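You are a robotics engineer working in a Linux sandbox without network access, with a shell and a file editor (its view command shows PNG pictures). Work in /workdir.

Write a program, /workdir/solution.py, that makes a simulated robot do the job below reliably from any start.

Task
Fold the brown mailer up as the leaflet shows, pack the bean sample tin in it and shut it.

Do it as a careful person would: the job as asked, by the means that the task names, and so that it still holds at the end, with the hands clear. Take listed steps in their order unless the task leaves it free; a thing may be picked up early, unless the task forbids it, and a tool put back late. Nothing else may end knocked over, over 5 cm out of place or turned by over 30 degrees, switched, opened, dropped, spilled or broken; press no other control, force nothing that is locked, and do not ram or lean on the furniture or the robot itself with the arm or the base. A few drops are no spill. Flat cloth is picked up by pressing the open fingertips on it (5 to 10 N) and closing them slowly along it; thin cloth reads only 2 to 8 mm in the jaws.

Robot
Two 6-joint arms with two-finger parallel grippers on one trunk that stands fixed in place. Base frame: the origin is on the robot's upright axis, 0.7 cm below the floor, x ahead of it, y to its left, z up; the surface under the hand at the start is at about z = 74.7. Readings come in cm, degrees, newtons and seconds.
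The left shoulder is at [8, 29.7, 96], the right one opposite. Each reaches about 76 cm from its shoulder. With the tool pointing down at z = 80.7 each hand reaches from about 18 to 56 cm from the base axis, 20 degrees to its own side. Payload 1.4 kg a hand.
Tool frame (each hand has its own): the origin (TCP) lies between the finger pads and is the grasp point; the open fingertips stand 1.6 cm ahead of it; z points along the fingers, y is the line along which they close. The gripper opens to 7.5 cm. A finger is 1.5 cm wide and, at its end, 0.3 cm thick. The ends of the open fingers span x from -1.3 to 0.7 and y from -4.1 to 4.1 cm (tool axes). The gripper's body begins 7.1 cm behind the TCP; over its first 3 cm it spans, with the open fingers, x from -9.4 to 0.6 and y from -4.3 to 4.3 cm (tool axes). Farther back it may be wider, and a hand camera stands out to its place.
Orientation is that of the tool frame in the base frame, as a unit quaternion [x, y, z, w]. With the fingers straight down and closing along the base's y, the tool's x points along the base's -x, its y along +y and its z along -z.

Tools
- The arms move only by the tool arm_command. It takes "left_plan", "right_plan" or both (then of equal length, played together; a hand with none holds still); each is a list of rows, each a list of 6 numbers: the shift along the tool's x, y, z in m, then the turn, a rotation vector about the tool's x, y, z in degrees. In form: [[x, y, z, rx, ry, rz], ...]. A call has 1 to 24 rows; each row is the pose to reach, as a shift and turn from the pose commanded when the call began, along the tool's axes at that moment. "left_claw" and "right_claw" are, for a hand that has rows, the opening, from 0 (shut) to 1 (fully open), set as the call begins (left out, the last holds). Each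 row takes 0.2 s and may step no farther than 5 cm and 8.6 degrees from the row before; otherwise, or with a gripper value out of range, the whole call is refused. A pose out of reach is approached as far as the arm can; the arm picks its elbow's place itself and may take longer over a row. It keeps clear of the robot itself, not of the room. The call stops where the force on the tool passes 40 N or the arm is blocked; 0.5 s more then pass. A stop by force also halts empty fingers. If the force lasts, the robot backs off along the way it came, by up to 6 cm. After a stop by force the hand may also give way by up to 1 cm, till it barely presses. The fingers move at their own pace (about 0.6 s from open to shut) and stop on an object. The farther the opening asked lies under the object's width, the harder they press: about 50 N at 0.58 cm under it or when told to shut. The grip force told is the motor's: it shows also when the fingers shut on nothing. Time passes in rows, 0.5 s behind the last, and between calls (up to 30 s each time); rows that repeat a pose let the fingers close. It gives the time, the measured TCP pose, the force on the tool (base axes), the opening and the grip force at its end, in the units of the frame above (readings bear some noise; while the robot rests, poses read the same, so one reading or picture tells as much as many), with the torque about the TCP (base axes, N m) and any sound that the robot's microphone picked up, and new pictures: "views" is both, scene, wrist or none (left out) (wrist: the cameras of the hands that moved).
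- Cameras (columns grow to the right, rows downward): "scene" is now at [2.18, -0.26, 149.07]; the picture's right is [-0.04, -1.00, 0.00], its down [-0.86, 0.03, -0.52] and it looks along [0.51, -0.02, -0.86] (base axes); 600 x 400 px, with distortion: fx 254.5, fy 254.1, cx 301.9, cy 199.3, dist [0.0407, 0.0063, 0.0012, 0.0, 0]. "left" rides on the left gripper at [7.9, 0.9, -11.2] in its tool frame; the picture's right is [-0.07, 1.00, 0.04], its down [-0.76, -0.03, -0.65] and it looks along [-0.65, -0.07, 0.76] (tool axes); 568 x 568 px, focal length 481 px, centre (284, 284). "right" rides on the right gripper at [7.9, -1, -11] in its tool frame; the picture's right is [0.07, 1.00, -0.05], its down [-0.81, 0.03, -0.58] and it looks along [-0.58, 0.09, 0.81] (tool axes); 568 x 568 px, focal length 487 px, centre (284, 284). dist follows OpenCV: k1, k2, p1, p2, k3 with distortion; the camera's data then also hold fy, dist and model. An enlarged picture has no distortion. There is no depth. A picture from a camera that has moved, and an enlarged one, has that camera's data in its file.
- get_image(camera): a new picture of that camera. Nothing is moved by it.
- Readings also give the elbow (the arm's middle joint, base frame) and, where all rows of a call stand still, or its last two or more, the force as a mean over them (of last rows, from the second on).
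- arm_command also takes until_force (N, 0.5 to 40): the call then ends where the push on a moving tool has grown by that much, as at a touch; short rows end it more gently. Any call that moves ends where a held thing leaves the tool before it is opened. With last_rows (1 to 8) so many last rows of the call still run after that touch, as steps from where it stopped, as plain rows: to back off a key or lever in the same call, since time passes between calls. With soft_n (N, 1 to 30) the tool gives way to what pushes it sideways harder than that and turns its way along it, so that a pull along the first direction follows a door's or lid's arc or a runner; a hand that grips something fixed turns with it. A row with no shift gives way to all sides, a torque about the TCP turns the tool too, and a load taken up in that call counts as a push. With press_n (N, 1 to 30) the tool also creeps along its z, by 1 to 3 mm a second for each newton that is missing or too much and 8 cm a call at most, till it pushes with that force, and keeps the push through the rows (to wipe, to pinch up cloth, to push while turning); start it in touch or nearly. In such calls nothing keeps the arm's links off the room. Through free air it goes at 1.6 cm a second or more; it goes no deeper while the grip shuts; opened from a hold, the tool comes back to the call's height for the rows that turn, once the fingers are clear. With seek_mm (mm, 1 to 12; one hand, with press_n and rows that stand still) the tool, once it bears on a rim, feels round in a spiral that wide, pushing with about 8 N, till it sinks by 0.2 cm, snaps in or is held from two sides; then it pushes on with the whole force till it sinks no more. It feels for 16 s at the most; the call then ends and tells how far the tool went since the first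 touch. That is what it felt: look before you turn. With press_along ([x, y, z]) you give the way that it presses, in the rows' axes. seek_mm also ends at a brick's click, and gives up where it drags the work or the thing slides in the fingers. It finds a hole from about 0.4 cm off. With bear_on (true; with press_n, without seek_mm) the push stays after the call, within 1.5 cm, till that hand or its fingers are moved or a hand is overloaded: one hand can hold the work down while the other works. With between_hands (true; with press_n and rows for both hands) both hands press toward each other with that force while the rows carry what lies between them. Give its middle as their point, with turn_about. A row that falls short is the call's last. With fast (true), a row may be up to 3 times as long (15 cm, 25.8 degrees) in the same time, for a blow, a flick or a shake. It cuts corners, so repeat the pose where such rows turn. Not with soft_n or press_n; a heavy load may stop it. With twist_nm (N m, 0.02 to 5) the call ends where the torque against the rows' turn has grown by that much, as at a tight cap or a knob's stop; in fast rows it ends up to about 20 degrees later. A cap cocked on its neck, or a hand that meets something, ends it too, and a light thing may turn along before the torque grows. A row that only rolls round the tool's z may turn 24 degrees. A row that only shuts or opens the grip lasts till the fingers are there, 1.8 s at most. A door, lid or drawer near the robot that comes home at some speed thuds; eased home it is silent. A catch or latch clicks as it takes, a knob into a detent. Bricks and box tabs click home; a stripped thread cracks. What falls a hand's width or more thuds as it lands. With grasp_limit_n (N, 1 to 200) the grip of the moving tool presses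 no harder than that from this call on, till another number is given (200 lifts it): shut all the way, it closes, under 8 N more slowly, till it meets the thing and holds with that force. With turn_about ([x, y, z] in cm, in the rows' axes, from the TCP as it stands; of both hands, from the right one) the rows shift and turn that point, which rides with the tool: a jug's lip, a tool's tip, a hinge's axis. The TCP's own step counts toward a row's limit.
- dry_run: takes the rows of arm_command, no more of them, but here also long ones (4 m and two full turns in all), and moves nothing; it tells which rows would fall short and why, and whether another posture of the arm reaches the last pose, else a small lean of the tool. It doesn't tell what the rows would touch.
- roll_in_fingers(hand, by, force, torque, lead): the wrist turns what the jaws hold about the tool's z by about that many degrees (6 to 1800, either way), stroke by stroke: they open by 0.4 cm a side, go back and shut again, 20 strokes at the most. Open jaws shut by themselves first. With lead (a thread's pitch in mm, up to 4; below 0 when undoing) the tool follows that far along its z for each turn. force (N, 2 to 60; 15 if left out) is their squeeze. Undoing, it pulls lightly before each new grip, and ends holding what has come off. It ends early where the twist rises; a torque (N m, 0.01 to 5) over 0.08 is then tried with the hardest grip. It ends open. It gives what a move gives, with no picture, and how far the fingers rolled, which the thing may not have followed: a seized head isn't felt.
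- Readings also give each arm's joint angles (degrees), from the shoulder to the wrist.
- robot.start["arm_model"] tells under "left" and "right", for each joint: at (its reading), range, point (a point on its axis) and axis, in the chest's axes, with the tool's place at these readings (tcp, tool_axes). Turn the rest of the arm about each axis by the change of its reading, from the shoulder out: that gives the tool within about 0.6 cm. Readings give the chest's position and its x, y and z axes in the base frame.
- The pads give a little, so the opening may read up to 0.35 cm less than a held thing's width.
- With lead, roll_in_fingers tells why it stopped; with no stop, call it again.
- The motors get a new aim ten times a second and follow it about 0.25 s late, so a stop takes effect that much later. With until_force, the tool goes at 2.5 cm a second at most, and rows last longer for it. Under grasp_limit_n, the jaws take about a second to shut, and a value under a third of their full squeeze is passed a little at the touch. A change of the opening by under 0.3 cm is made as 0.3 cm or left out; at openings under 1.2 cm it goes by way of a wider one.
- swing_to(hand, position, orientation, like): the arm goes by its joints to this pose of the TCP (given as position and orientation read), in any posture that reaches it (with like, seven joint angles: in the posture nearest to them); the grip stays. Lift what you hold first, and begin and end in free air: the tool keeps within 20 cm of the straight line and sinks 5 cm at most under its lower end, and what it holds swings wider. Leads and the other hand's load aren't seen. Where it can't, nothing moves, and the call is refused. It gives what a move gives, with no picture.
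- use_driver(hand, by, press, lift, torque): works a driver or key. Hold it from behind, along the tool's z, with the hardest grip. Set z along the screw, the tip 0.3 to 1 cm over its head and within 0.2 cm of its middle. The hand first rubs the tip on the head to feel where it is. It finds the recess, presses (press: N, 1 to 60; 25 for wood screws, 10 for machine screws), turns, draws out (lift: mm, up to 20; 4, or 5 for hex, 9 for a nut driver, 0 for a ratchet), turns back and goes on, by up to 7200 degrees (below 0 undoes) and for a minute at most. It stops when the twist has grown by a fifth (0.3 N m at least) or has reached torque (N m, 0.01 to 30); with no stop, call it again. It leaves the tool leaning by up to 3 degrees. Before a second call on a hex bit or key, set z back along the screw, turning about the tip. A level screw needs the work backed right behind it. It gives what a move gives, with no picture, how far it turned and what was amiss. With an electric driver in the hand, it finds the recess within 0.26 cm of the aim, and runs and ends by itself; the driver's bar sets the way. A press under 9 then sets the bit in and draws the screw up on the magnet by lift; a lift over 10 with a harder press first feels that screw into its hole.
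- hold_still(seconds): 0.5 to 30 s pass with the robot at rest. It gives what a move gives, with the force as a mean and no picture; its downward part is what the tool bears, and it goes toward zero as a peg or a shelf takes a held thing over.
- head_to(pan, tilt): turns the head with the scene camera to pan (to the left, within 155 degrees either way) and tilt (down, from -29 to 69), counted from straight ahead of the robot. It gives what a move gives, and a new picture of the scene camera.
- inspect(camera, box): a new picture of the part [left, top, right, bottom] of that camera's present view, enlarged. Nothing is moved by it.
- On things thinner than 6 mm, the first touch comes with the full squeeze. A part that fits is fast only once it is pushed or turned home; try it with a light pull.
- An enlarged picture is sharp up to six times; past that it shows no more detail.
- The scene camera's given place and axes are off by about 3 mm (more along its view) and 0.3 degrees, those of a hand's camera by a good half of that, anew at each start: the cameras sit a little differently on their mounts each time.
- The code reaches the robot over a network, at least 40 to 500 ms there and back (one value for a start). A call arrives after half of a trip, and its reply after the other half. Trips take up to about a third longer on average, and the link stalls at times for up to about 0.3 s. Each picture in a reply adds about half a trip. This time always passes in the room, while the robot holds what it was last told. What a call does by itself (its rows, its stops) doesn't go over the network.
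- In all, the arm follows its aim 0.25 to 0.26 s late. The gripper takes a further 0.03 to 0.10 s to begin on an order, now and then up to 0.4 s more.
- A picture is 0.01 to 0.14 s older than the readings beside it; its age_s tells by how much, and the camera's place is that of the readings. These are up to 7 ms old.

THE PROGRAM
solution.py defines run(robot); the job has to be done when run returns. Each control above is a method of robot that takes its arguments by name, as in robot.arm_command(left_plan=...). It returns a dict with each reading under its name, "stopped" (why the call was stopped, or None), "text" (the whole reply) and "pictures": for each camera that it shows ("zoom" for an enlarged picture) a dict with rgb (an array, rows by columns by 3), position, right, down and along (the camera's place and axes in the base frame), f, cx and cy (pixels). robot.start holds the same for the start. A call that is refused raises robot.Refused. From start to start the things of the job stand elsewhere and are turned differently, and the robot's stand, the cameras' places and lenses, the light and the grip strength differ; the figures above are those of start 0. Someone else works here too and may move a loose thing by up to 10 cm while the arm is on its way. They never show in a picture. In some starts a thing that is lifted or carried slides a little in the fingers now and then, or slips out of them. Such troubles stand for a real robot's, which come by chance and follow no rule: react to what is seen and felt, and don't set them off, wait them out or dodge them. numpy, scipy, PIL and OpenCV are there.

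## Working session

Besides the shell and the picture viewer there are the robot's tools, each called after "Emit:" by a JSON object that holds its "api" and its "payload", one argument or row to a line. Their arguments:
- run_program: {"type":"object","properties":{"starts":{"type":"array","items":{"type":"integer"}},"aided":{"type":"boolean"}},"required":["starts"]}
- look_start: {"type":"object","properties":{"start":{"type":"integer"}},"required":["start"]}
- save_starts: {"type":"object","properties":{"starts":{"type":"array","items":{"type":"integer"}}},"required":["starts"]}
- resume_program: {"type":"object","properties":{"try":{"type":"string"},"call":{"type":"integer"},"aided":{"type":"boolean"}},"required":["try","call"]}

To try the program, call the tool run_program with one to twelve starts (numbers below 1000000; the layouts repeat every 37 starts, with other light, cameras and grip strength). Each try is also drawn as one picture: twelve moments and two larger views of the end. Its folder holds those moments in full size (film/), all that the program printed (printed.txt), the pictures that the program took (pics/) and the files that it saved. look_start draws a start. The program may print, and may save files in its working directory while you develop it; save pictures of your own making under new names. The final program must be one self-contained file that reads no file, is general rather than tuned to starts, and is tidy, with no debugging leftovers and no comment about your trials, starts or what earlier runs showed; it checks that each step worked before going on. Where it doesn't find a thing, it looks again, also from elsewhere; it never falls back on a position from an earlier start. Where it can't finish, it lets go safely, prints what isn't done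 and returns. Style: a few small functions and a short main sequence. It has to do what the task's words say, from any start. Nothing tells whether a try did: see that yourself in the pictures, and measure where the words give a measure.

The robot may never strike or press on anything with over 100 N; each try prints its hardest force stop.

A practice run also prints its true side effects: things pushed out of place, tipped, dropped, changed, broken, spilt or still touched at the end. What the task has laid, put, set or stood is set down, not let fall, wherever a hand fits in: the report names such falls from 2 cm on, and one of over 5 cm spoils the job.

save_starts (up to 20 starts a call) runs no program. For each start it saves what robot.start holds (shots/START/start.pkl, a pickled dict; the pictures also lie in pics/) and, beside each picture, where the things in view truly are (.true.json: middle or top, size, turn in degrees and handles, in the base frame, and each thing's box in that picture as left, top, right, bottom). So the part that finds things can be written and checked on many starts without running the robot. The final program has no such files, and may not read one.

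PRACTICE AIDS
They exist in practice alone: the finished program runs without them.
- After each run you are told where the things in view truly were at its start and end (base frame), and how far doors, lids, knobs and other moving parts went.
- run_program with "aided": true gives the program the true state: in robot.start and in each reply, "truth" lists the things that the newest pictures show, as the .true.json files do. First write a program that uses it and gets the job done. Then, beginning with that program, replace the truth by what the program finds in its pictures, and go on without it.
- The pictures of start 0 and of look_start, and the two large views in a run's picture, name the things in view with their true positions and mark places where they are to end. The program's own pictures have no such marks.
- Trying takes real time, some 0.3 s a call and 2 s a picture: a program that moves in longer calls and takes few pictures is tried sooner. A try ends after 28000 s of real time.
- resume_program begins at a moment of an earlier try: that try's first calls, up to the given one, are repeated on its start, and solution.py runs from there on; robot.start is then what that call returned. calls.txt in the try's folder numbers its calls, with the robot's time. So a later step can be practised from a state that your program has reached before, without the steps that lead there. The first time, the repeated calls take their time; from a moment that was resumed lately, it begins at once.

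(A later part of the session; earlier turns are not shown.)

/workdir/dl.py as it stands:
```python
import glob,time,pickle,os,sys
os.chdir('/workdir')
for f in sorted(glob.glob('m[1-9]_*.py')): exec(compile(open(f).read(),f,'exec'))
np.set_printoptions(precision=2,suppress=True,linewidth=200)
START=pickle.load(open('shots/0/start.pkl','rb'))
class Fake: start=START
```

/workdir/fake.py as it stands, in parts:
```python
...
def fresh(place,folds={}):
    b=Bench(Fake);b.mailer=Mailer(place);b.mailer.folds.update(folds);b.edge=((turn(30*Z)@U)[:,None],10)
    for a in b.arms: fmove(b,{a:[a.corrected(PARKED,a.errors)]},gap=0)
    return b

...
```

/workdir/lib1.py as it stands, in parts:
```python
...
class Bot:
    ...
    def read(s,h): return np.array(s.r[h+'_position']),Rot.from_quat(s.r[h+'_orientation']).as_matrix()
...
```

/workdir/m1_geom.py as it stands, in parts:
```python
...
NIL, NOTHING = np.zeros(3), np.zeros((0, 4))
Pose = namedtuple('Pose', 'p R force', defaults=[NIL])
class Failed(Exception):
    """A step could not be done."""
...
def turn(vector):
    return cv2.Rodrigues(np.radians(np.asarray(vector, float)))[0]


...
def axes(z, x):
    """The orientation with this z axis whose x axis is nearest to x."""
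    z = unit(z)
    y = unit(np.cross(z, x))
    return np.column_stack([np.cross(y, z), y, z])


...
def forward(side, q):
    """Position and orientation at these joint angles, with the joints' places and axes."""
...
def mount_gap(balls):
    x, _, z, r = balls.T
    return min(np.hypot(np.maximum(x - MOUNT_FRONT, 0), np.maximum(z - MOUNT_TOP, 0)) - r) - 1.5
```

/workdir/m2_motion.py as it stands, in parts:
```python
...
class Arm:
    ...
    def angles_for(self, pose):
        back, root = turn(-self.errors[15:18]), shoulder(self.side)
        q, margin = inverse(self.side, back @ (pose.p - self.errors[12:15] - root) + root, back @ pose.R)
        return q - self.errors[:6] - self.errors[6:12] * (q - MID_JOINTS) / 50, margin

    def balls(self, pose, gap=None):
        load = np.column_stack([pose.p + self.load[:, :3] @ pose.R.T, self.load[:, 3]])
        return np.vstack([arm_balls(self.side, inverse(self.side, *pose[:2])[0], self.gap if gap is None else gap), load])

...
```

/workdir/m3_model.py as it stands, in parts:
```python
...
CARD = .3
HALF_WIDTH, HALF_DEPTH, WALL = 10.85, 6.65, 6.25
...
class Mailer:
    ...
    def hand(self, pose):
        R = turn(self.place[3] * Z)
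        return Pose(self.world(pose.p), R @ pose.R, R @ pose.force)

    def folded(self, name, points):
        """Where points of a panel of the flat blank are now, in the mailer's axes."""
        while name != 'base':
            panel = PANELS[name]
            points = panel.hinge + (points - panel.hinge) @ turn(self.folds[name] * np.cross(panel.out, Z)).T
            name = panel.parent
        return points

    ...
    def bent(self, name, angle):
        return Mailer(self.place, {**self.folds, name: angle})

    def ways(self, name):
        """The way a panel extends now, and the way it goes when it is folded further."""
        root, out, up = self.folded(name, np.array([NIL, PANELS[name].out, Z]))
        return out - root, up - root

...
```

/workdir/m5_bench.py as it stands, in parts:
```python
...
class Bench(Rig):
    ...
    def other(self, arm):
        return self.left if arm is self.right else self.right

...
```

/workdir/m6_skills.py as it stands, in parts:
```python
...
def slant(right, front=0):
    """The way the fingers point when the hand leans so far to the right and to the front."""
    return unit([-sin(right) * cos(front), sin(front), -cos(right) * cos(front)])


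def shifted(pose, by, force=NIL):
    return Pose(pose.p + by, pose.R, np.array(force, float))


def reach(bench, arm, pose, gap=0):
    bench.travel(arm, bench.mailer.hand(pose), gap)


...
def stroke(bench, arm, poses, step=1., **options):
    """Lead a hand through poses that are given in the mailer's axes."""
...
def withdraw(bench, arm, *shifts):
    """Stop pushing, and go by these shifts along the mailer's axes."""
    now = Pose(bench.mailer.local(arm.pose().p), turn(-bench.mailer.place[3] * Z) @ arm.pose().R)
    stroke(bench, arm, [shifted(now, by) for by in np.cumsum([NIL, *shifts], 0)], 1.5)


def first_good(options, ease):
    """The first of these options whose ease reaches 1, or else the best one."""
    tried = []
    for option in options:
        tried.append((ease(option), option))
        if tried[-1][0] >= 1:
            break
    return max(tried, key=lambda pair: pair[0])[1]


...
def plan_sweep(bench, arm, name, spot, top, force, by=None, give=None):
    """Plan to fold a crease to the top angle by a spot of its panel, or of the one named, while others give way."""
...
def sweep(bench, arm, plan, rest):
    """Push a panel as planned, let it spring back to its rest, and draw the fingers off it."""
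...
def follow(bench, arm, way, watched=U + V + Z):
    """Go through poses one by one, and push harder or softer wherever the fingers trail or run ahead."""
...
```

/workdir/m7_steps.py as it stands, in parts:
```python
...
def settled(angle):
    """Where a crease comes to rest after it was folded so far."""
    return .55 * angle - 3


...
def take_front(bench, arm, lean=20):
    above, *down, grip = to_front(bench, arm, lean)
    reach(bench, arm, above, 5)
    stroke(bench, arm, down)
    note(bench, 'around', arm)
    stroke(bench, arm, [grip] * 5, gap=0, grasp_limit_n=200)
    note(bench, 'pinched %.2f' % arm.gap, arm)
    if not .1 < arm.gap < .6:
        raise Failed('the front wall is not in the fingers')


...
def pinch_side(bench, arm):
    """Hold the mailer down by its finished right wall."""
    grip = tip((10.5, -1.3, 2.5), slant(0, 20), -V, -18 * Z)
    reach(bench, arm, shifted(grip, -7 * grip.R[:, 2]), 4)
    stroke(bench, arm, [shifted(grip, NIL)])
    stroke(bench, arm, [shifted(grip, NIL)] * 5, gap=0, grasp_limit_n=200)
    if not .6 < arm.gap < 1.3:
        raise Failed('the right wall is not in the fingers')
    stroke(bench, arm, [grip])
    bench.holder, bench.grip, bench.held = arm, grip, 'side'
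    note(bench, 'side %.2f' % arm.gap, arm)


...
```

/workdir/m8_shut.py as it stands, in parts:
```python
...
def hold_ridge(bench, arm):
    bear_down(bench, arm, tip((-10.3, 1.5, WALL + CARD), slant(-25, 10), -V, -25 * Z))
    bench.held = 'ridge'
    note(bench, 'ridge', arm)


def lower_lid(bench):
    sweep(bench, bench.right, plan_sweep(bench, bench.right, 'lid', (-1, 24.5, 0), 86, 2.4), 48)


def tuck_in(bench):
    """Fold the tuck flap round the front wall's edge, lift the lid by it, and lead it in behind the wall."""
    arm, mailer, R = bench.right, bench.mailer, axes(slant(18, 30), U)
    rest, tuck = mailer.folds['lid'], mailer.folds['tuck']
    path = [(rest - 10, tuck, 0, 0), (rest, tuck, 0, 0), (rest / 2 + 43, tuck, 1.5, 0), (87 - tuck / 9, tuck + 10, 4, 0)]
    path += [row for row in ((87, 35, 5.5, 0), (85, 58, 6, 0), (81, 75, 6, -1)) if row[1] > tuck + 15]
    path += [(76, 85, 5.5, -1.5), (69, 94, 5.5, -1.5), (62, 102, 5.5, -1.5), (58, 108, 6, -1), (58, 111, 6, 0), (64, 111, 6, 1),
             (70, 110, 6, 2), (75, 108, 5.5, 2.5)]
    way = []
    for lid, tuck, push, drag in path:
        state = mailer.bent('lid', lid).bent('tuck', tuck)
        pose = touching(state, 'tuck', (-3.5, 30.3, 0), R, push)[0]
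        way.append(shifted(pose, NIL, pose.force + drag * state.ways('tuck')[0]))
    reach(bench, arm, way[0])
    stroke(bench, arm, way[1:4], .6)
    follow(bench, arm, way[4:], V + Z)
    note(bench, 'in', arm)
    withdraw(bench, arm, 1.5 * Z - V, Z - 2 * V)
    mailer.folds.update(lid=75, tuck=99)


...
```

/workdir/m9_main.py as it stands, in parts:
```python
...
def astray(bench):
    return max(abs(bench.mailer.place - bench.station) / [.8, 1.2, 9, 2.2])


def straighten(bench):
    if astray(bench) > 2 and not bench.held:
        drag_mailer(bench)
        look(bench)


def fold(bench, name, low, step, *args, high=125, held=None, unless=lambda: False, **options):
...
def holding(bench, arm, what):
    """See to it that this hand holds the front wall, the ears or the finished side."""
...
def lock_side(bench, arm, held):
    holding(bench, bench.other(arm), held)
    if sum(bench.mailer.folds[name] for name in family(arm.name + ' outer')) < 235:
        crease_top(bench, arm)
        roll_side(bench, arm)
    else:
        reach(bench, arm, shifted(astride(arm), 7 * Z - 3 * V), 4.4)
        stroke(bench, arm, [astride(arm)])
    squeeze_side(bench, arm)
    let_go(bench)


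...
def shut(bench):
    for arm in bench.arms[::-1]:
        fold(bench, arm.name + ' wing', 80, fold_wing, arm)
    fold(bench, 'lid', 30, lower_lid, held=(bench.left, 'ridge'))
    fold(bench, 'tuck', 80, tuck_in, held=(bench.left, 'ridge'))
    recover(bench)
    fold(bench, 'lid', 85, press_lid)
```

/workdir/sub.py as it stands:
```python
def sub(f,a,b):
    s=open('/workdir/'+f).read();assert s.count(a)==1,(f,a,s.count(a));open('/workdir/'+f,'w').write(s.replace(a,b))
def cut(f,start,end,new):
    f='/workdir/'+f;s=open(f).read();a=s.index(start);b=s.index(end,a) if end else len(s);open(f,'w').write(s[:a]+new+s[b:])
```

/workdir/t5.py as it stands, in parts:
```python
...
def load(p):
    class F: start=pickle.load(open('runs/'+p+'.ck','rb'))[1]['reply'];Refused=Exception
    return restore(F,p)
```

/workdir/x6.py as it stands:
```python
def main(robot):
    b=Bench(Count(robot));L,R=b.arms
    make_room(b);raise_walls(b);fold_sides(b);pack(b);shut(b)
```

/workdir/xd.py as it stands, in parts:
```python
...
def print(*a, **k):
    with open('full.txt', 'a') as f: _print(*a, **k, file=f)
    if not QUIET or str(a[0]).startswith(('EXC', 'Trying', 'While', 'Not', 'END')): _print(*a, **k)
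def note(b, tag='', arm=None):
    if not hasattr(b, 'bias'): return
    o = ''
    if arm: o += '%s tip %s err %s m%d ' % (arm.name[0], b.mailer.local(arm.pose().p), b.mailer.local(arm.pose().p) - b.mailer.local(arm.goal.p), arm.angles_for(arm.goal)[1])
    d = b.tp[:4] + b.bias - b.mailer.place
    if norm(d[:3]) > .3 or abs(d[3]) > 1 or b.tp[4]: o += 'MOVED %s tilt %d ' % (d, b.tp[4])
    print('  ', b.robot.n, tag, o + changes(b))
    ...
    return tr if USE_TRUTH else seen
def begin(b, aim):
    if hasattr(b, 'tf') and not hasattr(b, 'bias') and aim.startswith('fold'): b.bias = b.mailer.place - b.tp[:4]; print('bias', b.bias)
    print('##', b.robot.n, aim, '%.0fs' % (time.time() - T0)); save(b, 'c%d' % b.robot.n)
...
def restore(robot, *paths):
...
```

Emit:
{"api": "resume_program", "payload": {
  "try": "094_start13",
  "call": 608,
  "aided": true
}}

```text
start 13: the program ran to its end; ended at 1800 s after 93 calls; force stops 0; side effects: none; picture: runs/095_start13/film.png
truly, at the start (base frame, cm): brown mailer middle [37.8, 7.5, 74.4], turned -59.0 degrees; bean sample tin middle [61.8, -21.2, 75.9], turned -91.0 degrees; brown mailer inside top [38.2, 7.7, 74.5], turned -59.0 degrees; brown mailer left outer wall middle [30.6, 19.5, 74.4], turned to 0.0 degrees (shut 90.0, open 0.0); brown mailer left front ear middle [22.6, 14.1, 74.4], turned to -0.0 degrees (shut 90.0, open 0.0); brown mailer left wall top middle [28.8, 22.5, 74.4], turned to 0.0 degrees (shut 90.0, open 0.0); brown mailer front wall middle [29.4, 2.5, 74.4], turned to 0.0 degrees (shut 90.0, open 0.0); brown mailer left inner wall middle [27.0, 25.4, 74.4], turned to 0.0 degrees (shut 90.0, open 0.0); brown mailer left back ear middle [39.1, 24.0, 74.4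], turned to 0.0 degrees (shut 90.0, open 0.0); brown mailer back wall middle [46.2, 12.6, 74.4], turned to -0.0 degrees (shut 90.0, open 0.0); brown mailer right outer wall middle [45.1, -4.5, 74.4], turned to 0.0 degrees (shut 90.0, open 0.0); brown mailer left lid wing middle [48.4, 28.0, 74.4], turned to 0.0 degrees (shut 90.0, open 0.0); brown mailer right front ear middle [36.5, -9.0, 74.4], turned to -0.0 degrees (shut 90.0, open 0.0); brown mailer lid middle [54.5, 17.5, 74.4], turned to -0.0 degrees (shut 90.0, open 0.0); brown mailer right back ear middle [53.1, 1.0, 74.4], turned to 0.0 degrees (shut 90.0, open 0.0); brown mailer right wall top middle [46.9, -7.5, 74.4], turned to 0.0 degrees (shut 90.0, open 0.0)
truly, at the end (base frame, cm): brown mailer middle [39.7, 1.3, 74.4], turned -87.0 degrees
truly, parts that move: brown mailer left outer wall turns from 90 (shut) to 0 (open) degrees: 0 at the start, 0 to 89.7 on the way, 89.6 at the end; brown mailer left front ear turns from 90 (shut) to 0 (open) degrees: -0 at the start, -0 to -0 on the way, -0 at the end; brown mailer left wall top turns from 90 (shut) to 0 (open) degrees: 0 at the start, 0 to 90.5 on the way, 90.5 at the end; brown mailer front wall turns from 90 (shut) to 0 (open) degrees: 0 at the start, 0 to 91.2 on the way, 90.7 at the end; brown mailer left inner wall turns from 90 (shut) to 0 (open) degrees: 0 at the start, 0 to 88.9 on the way, 88.9 at the end; brown mailer left back ear turns from 90 (shut) to 0 (open) degrees: 0 at the start, 0 to 0 on the way, 0 at the end; brown mailer back wall turns from 90 (shut) to 0 (open) degrees: -0 at the start, -0 to 91.2 on the way, 90.6 at the end; brown mailer right outer wall turns from 90 (shut) to 0 (open) degrees: 0 at the start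, 0 to 89.7 on the way, 89.6 at the end
Trying to fold the tuck: the right hand strayed from its way
Trying to fold the tuck: the right hand strayed from its way
Trying to fold the tuck: the right hand strayed from its way
EXC Failed('could not fold the tuck') [('main', 1859), ('shut', 1741), ('fold', 1650), ('ensure', 1631)]
END 596s
```

```bash
cd /workdir && T=1 ./ft 095 13
```

```text
from 094_start13/c608 .09236067977498162
## 608 lid 238s
## 608 hold the ridge 238s
 611 ridge l tip [-10.4 .7 6] err [-.1 -.8 -.6] m63 
 LOOK 0 moved [0 0 .1] 
 plan lid [5 3.1 .8 .4 .3 .2 .1 .1 .9] [(60, 0, 20), (45, 0, -20), (30, -15, -20)]
 616 ~ x[.1 .2 .2] r tip [-1.1 9.4 17.8] err [-.1 -.2 -.3] m26 lid=2 
 617 ~ x[.2 .5 .5] r tip [-1.1 4.5 17.6] err [-.1 -.4 -.3] m27 back=91 lid=13 
 618 ~ x[.3 .2 .7] r tip [-1.1 2.5 16.9] err [-.1 .3 -.2] m41 back=91 lid=23 
 619 ~ x[.4 -.2 .6] r tip [-1.2 .4 15.9] err [-.2 .5 .1] m19 back=91 lid=34 
 620 ~ x[.4 -.1 .7] r tip [-1 -2.1 14.2] err [0 -.1 -.1] m29 back=91 lid=49 
 621 ~ x[.5 0 .7] r tip [-1 -3.6 12.1] err [0 -.1 0] m22 back=91 lid=60 
 622 ~ x[.4 .2 .8] r tip [-1 -4.6 9.8] err [0 -.2 -.1] m29 back=91 lid=72 
 623 ~ x[.4 .4 .8] r tip [-1 -5.1 7.5] err [0 -.2 -0] m34 back=91 lid=85 
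 624 ~ x[.3 .4 .8] r tip [-.9 -4.9 7.5] err [.1 0 0] m34 back=91 lid=84 
 624 top r tip [-.9 -4.9 7.5] err [.1 0 0] m34 back=91 lid=84 
 LIMIT right [17.3 58.5 38.3 88 42.8 19.7]
 LOOK 1 moved [0 0 0] lid=48 
## 628 tuck 316s
 633 ~ x[0 .3 .4] r tip [-2.5 -10.5 4.5] err [1 -.3 -.4] m55 front=91 lid=87 tuck=32 
 634 ~ x[0 .9 .8] r tip [-2.5 -9.8 3.6] err [1 -.7 -.5] m55 front=91 lid=87 tuck=46 
 635 ~ x[0 1.5 1.3] r tip [-2.7 -8.8 4] err [.8 -.6 -.5] m57 front=91 lid=86 tuck=54 
 636 ~ x[0 .8 .4] r tip [-3.2 -7 6.4] err [.3 .7 .9] m58 MOVED [.2 0 0 1.1] front=91 back=89 lid=89 tuck=33 
 637 ~ x[0 -.3 -.7] r tip [-4.3 -3.5 9.8] err [-.8 3.6 2.9] m59 MOVED [.2 0 0 1.1] front=91 back=90 lid=74 tuck=26 
Trying to tuck: the right hand strayed from its way
 LOOK 2 moved [.2 0 1.1] front=91 lid=55 tuck=26 
## 645 tuck 391s
## 645 hold the ridge 391s
 drag [40 1 74.1 -90] [-10.5 0 6.5] [10.5 0 6.5] -3
 LOOK 3 moved [-2.4 -.3 -1.8] 
 666 ridge l tip [-10.6 .8 6] err [-.3 -.7 -.6] m59 
 LOOK 4 moved [0 0 -.1] 
 672 ~ x[0 .2 .2] r tip [-2.8 -9.4 3.9] err [.7 -.3 -.3] m54 lid=87 tuck=49 
 673 ~ x[0 .9 .9] r tip [-2.7 -9.1 3.8] err [.8 -.8 -.7] m55 lid=86 tuck=54 
 674 ~ x[0 1 .6] r tip [-3 -7.7 5.7] err [.5 0 .3] m56 back=88 lid=89 tuck=44 
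 675 ~ x[0 -.1 -.5] r tip [-3.7 -4.4 8.9] err [-.2 2.7 2] m57 back=90 lid=79 
Trying to tuck: the right hand strayed from its way
 LOOK 5 moved [.2 0 .8] 
## 682 tuck 518s
## 682 hold the ridge 518s
 685 ridge l tip [-10.7 1 6] err [-.4 -.5 -.6] m58 
 LOOK 6 moved [0 0 -0] 
 690 ~ x[0 .3 .3] r tip [-2.8 -9.4 3.8] err [.7 -.3 -.4] m53 lid=87 tuck=50 
 691 ~ x[0 .9 .9] r tip [-2.8 -8.9 3.8] err [.7 -.7 -.7] m54 lid=86 tuck=55 
 692 ~ x[0 1 1] r tip [-3 -7.9 5.4] err [.5 -.2 -.1] m55 back=89 lid=88 tuck=50 
 693 ~ x[0 -.1 -.1] r tip [-3.8 -4.3 9.1] err [-.3 2.8 2.2] m57 back=90 lid=78 tuck=29 
Trying to tuck: the right hand strayed from its way
 LOOK 7 moved [.2 0 1] tuck=29 
```

```bash
cd /workdir
cat > t6.py <<'EOF'
exec(open('/workdir/fake.py').read())
for pl in (41,-6,74,-90),(40,1,75,-90),(42,12,73.3,-90):
    b=fresh(pl,dict(back=90));L,R=b.arms
    for sgn in 1,-1:
        o=[]
        for a in 0,15,30,45,60,70:
            way=[Pose(b.mailer.bent('lid',l).bent('tuck',t).folded('tuck',np.array([0,28,.15])),turn((l+t)*U)@axes(slant(a),sgn*U)) for l,t in zip(np.linspace(-5,-15,8),np.linspace(0,95,8))]
            way+=[shifted(way[0],-7*way[0].R[:,2]+2*Z),shifted(way[4],-7*way[4].R[:,2])]
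            o.append('%d:%d/%.0f'%(a,min(R.angles_for(b.mailer.hand(p))[1] for p in way),min(mount_gap(R.balls(b.mailer.hand(p))) for p in way)))
        print(pl,sgn,*o)
EOF
python3 t6.py
```

```text
(41, -6, 74, -90) 1 0:-52/8 15:-36/7 30:-19/7 45:-16/7 60:4/9 70:10/11
(41, -6, 74, -90) -1 0:-35/7 15:-23/7 30:-20/9 45:1/12 60:11/15 70:8/17
(40, 1, 75, -90) 1 0:-68/9 15:-48/8 30:-27/7 45:-8/8 60:18/9 70:17/11
(40, 1, 75, -90) -1 0:-47/8 15:-26/8 30:-16/9 45:1/12 60:-4/15 70:-14/17
(42, 12, 73.3, -90) 1 0:-102/8 15:-77/9 30:-50/8 45:-22/9 60:7/11 70:24/13
(42, 12, 73.3, -90) -1 0:-76/9 15:-49/9 30:-22/11 45:-12/13 60:-21/15 70:-32/17
```

```bash
cd /workdir && cat > e.py <<'EOF'
from sub import *
f='m8_shut.py'
cut(f,"def lower_lid","    way = []\n",'''def fold_tuck(bench):
    """Pinch the tuck flap by its right end and roll it forward."""
    def pinching(lid, tuck):
        state = mailer.bent('lid', lid).bent('tuck', tuck)
        return Pose(state.folded('tuck', np.array([6.8, 28.7, CARD / 2])), turn((lid + tuck) * U) @ axes(slant(70), U),
                    -np.interp(tuck - rest[1], [0, 20], [0, 2.4]) * state.ways('lid')[1])
    arm, mailer = bench.right, bench.mailer
    rest = mailer.folds['lid'], mailer.folds['tuck']
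    way, end = [pinching(*angles) for angles in np.linspace(rest, (-10, 98), 8)], shifted(pinching(-5, 52), NIL)
    reach(bench, arm, shifted(way[0], -5 * way[0].R[:, 2]), 5)
    stroke(bench, arm, way[:1])
    pinch(bench, arm, way[0], CARD)
    stroke(bench, arm, way[1:] + way[-1:])
    note(bench, 'top', arm)
    stroke(bench, arm, [end])
    stroke(bench, arm, [end], gap=3)
    withdraw(bench, arm, -5 * end.R[:, 2])
    mailer.folds.update(lid=-5, tuck=settled(98))


def lower_lid(bench):
    sweep(bench, bench.right, plan_sweep(bench, bench.right, 'lid', (-1, 24.5, 0), 83, 2.4), 46)


def tuck_in(bench):
    """Push the tuck flap in under the lid, and lead it down behind the front wall."""
    arm, mailer, R = bench.right, bench.mailer, axes(slant(18, 30), U)
    rest, tuck = mailer.folds['lid'], mailer.folds['tuck']
    path = [(rest - 8, tuck, 0, 0), (rest, tuck, 0, 0), (54, tuck + 12, 2, -.8), (56, 80, 3.5, -1), (57, 95, 5.2, -.5),
            (58, 106, 6, .5), (58, 111, 6, .7), (64, 111, 6, 1.3), (70, 110, 6, 2), (75, 108, 5.5, 2.5)]
''')
sub(f,"    stroke(bench, arm, way[1:4], .6)\n    follow(bench, arm, way[4:], V + Z)","    stroke(bench, arm, way[1:2], .6)\n    follow(bench, arm, way[2:], V + Z)")
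sub(f,"(-10.3, 1.5, WALL + CARD)","(-10.1, 1.5, WALL + CARD)")
f='m7_steps.py'
sub(f,'''    stroke(bench, arm, [grip] * 5, gap=0, grasp_limit_n=200)
    note(bench, 'pinched %.2f' % arm.gap, arm)
    if not .1 < arm.gap < .6:
        raise Failed('the front wall is not in the fingers')
''','''    pinch(bench, arm, grip, CARD)
''')
sub(f,'''    stroke(bench, arm, [shifted(grip, NIL)] * 5, gap=0, grasp_limit_n=200)
    if not .6 < arm.gap < 1.3:
        raise Failed('the right wall is not in the fingers')
''','''    pinch(bench, arm, shifted(grip, NIL), 1)
''')
sub('m6_skills.py',"def first_good",'''def pinch(bench, arm, pose, thickness):
    stroke(bench, arm, [pose] * 5, gap=0, grasp_limit_n=200)
    note(bench, 'pinched %.2f' % arm.gap, arm)
    if not .7 * thickness - .11 < arm.gap < thickness + .3:
        raise Failed(f'the card is not in the {arm.name} fingers')


def first_good''')
f='m9_main.py'
sub(f,"    fold(bench, 'lid', 30, lower_lid,","    fold(bench, 'tuck', 38, fold_tuck, held=(bench.left, 'ridge'))\n    fold(bench, 'lid', 30, lower_lid,")
sub(f,"    if astray(bench) > 2 and not bench.held:","    if astray(bench) > 2 + len(bench.locked) / 8 and not bench.held:")
EOF
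python3 e.py; cat > x7.py <<'EOF'
_hr=hold_ridge
def hold_ridge(b,arm):
    _hr(b,arm); b.robot.get_image(camera='left')
def main(robot):
    bench=b=restore(robot,'094_start13/c608');left,right=b.arms
    shut(b)
    begin(b,'done')
EOF
./mk x7.py
```

```text
(no output)
```

Emit:
{"api": "resume_program", "payload": {
  "try": "094_start13",
  "call": 608,
  "aided": true
}}

```text
start 13: the program ran to its end; ended at 1689 s after 61 calls; force stops 0; side effects: none; picture: runs/096_start13/film.png
truly, at the start (base frame, cm): brown mailer middle [37.8, 7.5, 74.4], turned -59.0 degrees; bean sample tin middle [61.8, -21.2, 75.9], turned -91.0 degrees; brown mailer inside top [38.2, 7.7, 74.5], turned -59.0 degrees; brown mailer left outer wall middle [30.6, 19.5, 74.4], turned to 0.0 degrees (shut 90.0, open 0.0); brown mailer left front ear middle [22.6, 14.1, 74.4], turned to -0.0 degrees (shut 90.0, open 0.0); brown mailer left wall top middle [28.8, 22.5, 74.4], turned to 0.0 degrees (shut 90.0, open 0.0); brown mailer front wall middle [29.4, 2.5, 74.4], turned to 0.0 degrees (shut 90.0, open 0.0); brown mailer left inner wall middle [27.0, 25.4, 74.4], turned to 0.0 degrees (shut 90.0, open 0.0); brown mailer left back ear middle [39.1, 24.0, 74.4], turned to 0.0 degrees (shut 90.0, open 0.0); brown mailer back wall middle [46.2, 12.6, 74.4], turned to -0.0 degrees (shut 90.0, open 0.0); brown mailer right outer wall middle [45.1, -4.5, 74.4], turned to 0.0 degrees (shut 90.0, open 0.0); brown mailer left lid wing middle [48.4, 28.0, 74.4], turned to 0.0 degrees (shut 90.0, open 0.0); brown mailer right front ear middle [36.5, -9.0, 74.4], turned to -0.0 degrees (shut 90.0, open 0.0); brown mailer lid middle [54.5, 17.5, 74.4], turned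 to -0.0 degrees (shut 90.0, open 0.0); brown mailer right back ear middle [53.1, 1.0, 74.4], turned to 0.0 degrees (shut 90.0, open 0.0); brown mailer right wall top middle [46.9, -7.5, 74.4], turned to 0.0 degrees (shut 90.0, open 0.0)
truly, at the end (base frame, cm): brown mailer middle [41.5, 1.5, 74.4], turned -88.0 degrees; bean sample tin middle [40.9, 2.3, 76.2], turned 93.0 degrees; brown mailer inside top [41.9, 1.5, 74.5], turned -88.0 degrees
truly, parts that move: brown mailer left outer wall turns from 90 (shut) to 0 (open) degrees: 0 at the start, 0 to 89.6 on the way, 89.6 at the end; brown mailer left front ear turns from 90 (shut) to 0 (open) degrees: -0 at the start, -0 to -0 on the way, -0 at the end; brown mailer left wall top turns from 90 (shut) to 0 (open) degrees: 0 at the start, 0 to 93.8 on the way, 93.7 at the end; brown mailer front wall turns from 90 (shut) to 0 (open) degrees: 0 at the start, 0 to 89.6 on the way, 89.3 at the end; brown mailer left inner wall turns from 90 (shut) to 0 (open) degrees: 0 at the start, 0 to 88.9 on the way, 85.6 at the end; brown mailer left back ear turns from 90 (shut) to 0 (open) degrees: 0 at the start, 0 to 0 on the way, 0 at the end; brown mailer back wall turns from 90 (shut) to 0 (open) degrees: -0 at the start, -0 to 91.2 on the way, 90.8 at the end; brown mailer right outer wall turns from 90 (shut) to 0 (open) degrees: 0 at the start, 0 to 89.6 on the way, 89.6 at the end
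END 237s
```

```bash
cd /workdir && T=1 ./ft 096 13 | sed '/plan lid/,/top r/d'; ls runs/096_start13/pics | grep left | tail -2
```

```text
from 094_start13/c608 .09236067977498162
## 608 tuck 0s
## 608 hold the ridge 0s
 611 ridge l tip [-10.3 .8 6] err [-.2 -.7 -.6] m63 
 LOOK 0 moved [0 0 .1] RbackE=90 
 618 pinched .21 r tip [6.8 7.2 22] err [0 0 -.1] m19 
 620 top r tip [6.9 6.2 19.1] err [.1 .1 -.1] m4 back=87 lid=-6 tuck=96 
 LOOK 1 moved [0 0 0] back=89 lid=-1 tuck=50 Ltop=93 
## 626 lid 74s
 LOOK 2 moved [0 0 .3] lid=46 
## 643 tuck 146s
 647 ~ x[0 -.1 -0] r tip [-3.4 -7.9 12.3] err [.1 .1 0] m63 lid=55 tuck=57 
 648 ~ x[0 -.1 0] r tip [-3.3 -7.3 10.5] err [.2 .1 -0] m62 back=90 lid=58 tuck=76 
 649 ~ x[0 -.3 -.1] r tip [-3.3 -6.4 9.8] err [.2 .2 .1] m62 back=89 lid=60 tuck=92 
 650 ~ x[0 -.7 -.2] r tip [-3.3 -5.4 9.3] err [.2 .5 .2] m63 back=89 lid=60 tuck=106 
 651 ~ x[0 -.9 -.4] r tip [-3.2 -5.4 9.1] err [.3 .2 .1] m63 back=89 lid=61 tuck=108 
 652 ~ x[0 -1.3 -.5] r tip [-3.3 -5.5 7.8] err [.2 .4 .1] m61 back=89 lid=67 tuck=110 
 653 ~ x[0 -1.7 -.4] r tip [-3.2 -5.6 6.3] err [.3 .5 -.1] m60 back=89 lid=73 tuck=110 
 654 ~ x[0 -2.2 -.9] r tip [-3.1 -5.6 5.8] err [.4 .6 .5] m59 back=89 lid=74 tuck=109 
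 654 in r tip [-3.1 -5.6 5.8] err [.4 .6 .5] m59 back=89 lid=74 tuck=109 
 LOOK 3 moved [0 0 0] lid=70 tuck=100 
## 661 lid 218s
 664 pressed r tip [.2 -3.7 6] err [.2 -.2 -.6] m28 back=91 lid=91 tuck=88 
 LOOK 4 moved [0 0 .2] 
## 668 done 237s
681_left.json
681_left.png
```

```bash
cd /workdir && python3 - <<'EOF'
import pickle,cv2,numpy as np
S=pickle.load(open('runs/096_start13/shots.pkl','rb'))
a=cv2.imread('runs/096_start13/pics/681_left.png')
b=cv2.resize(S[4][1]['rgb'][100:384,150:434,::-1],(568,568))
cv2.imwrite('pics/a.png',np.clip(np.hstack([a,b])*1.3,0,255).astype('uint8'))
EOF
```

```text
(no output)
```

View /workdir/pics/a.png

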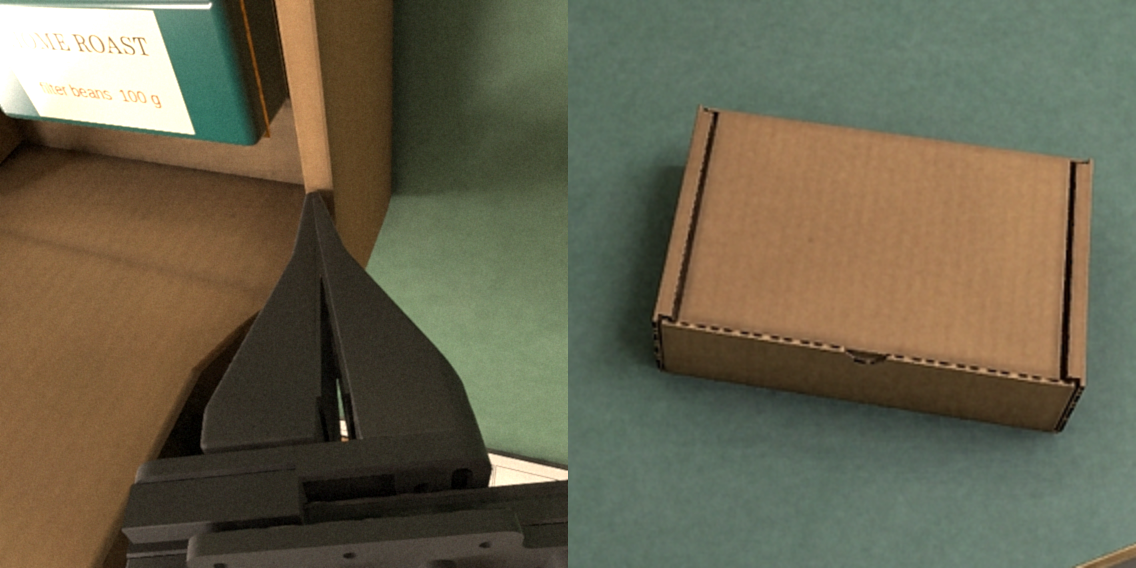

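```bash
cd /workdir
mkdir -p old/c11 && cp m*.py old/c11/ && cat > e.py <<'EOF'
from sub import *
sub('m8_shut.py',"slant(-25, 10)","slant(-32, 10)")
sub('xd.py',"def begin(b, aim):\n","AIMS = []\ndef begin(b, aim):\n    AIMS.append(aim)\n    if len(AIMS) > 46 or (AIMS[-3:] == [aim] * 3 and aim.startswith('fold')) or AIMS.count(aim) > 1 and aim.startswith('lock'): raise KeyError('dev stop at ' + aim)\n")
sub('m9_main.py',"    holding(bench, bench.other(arm), held)\n","    holding(bench, bench.other(arm), held)\n    begin(bench, 'roll')\n")
EOF
python3 e.py; ./mk x6.py
```

```text
(no output)
```

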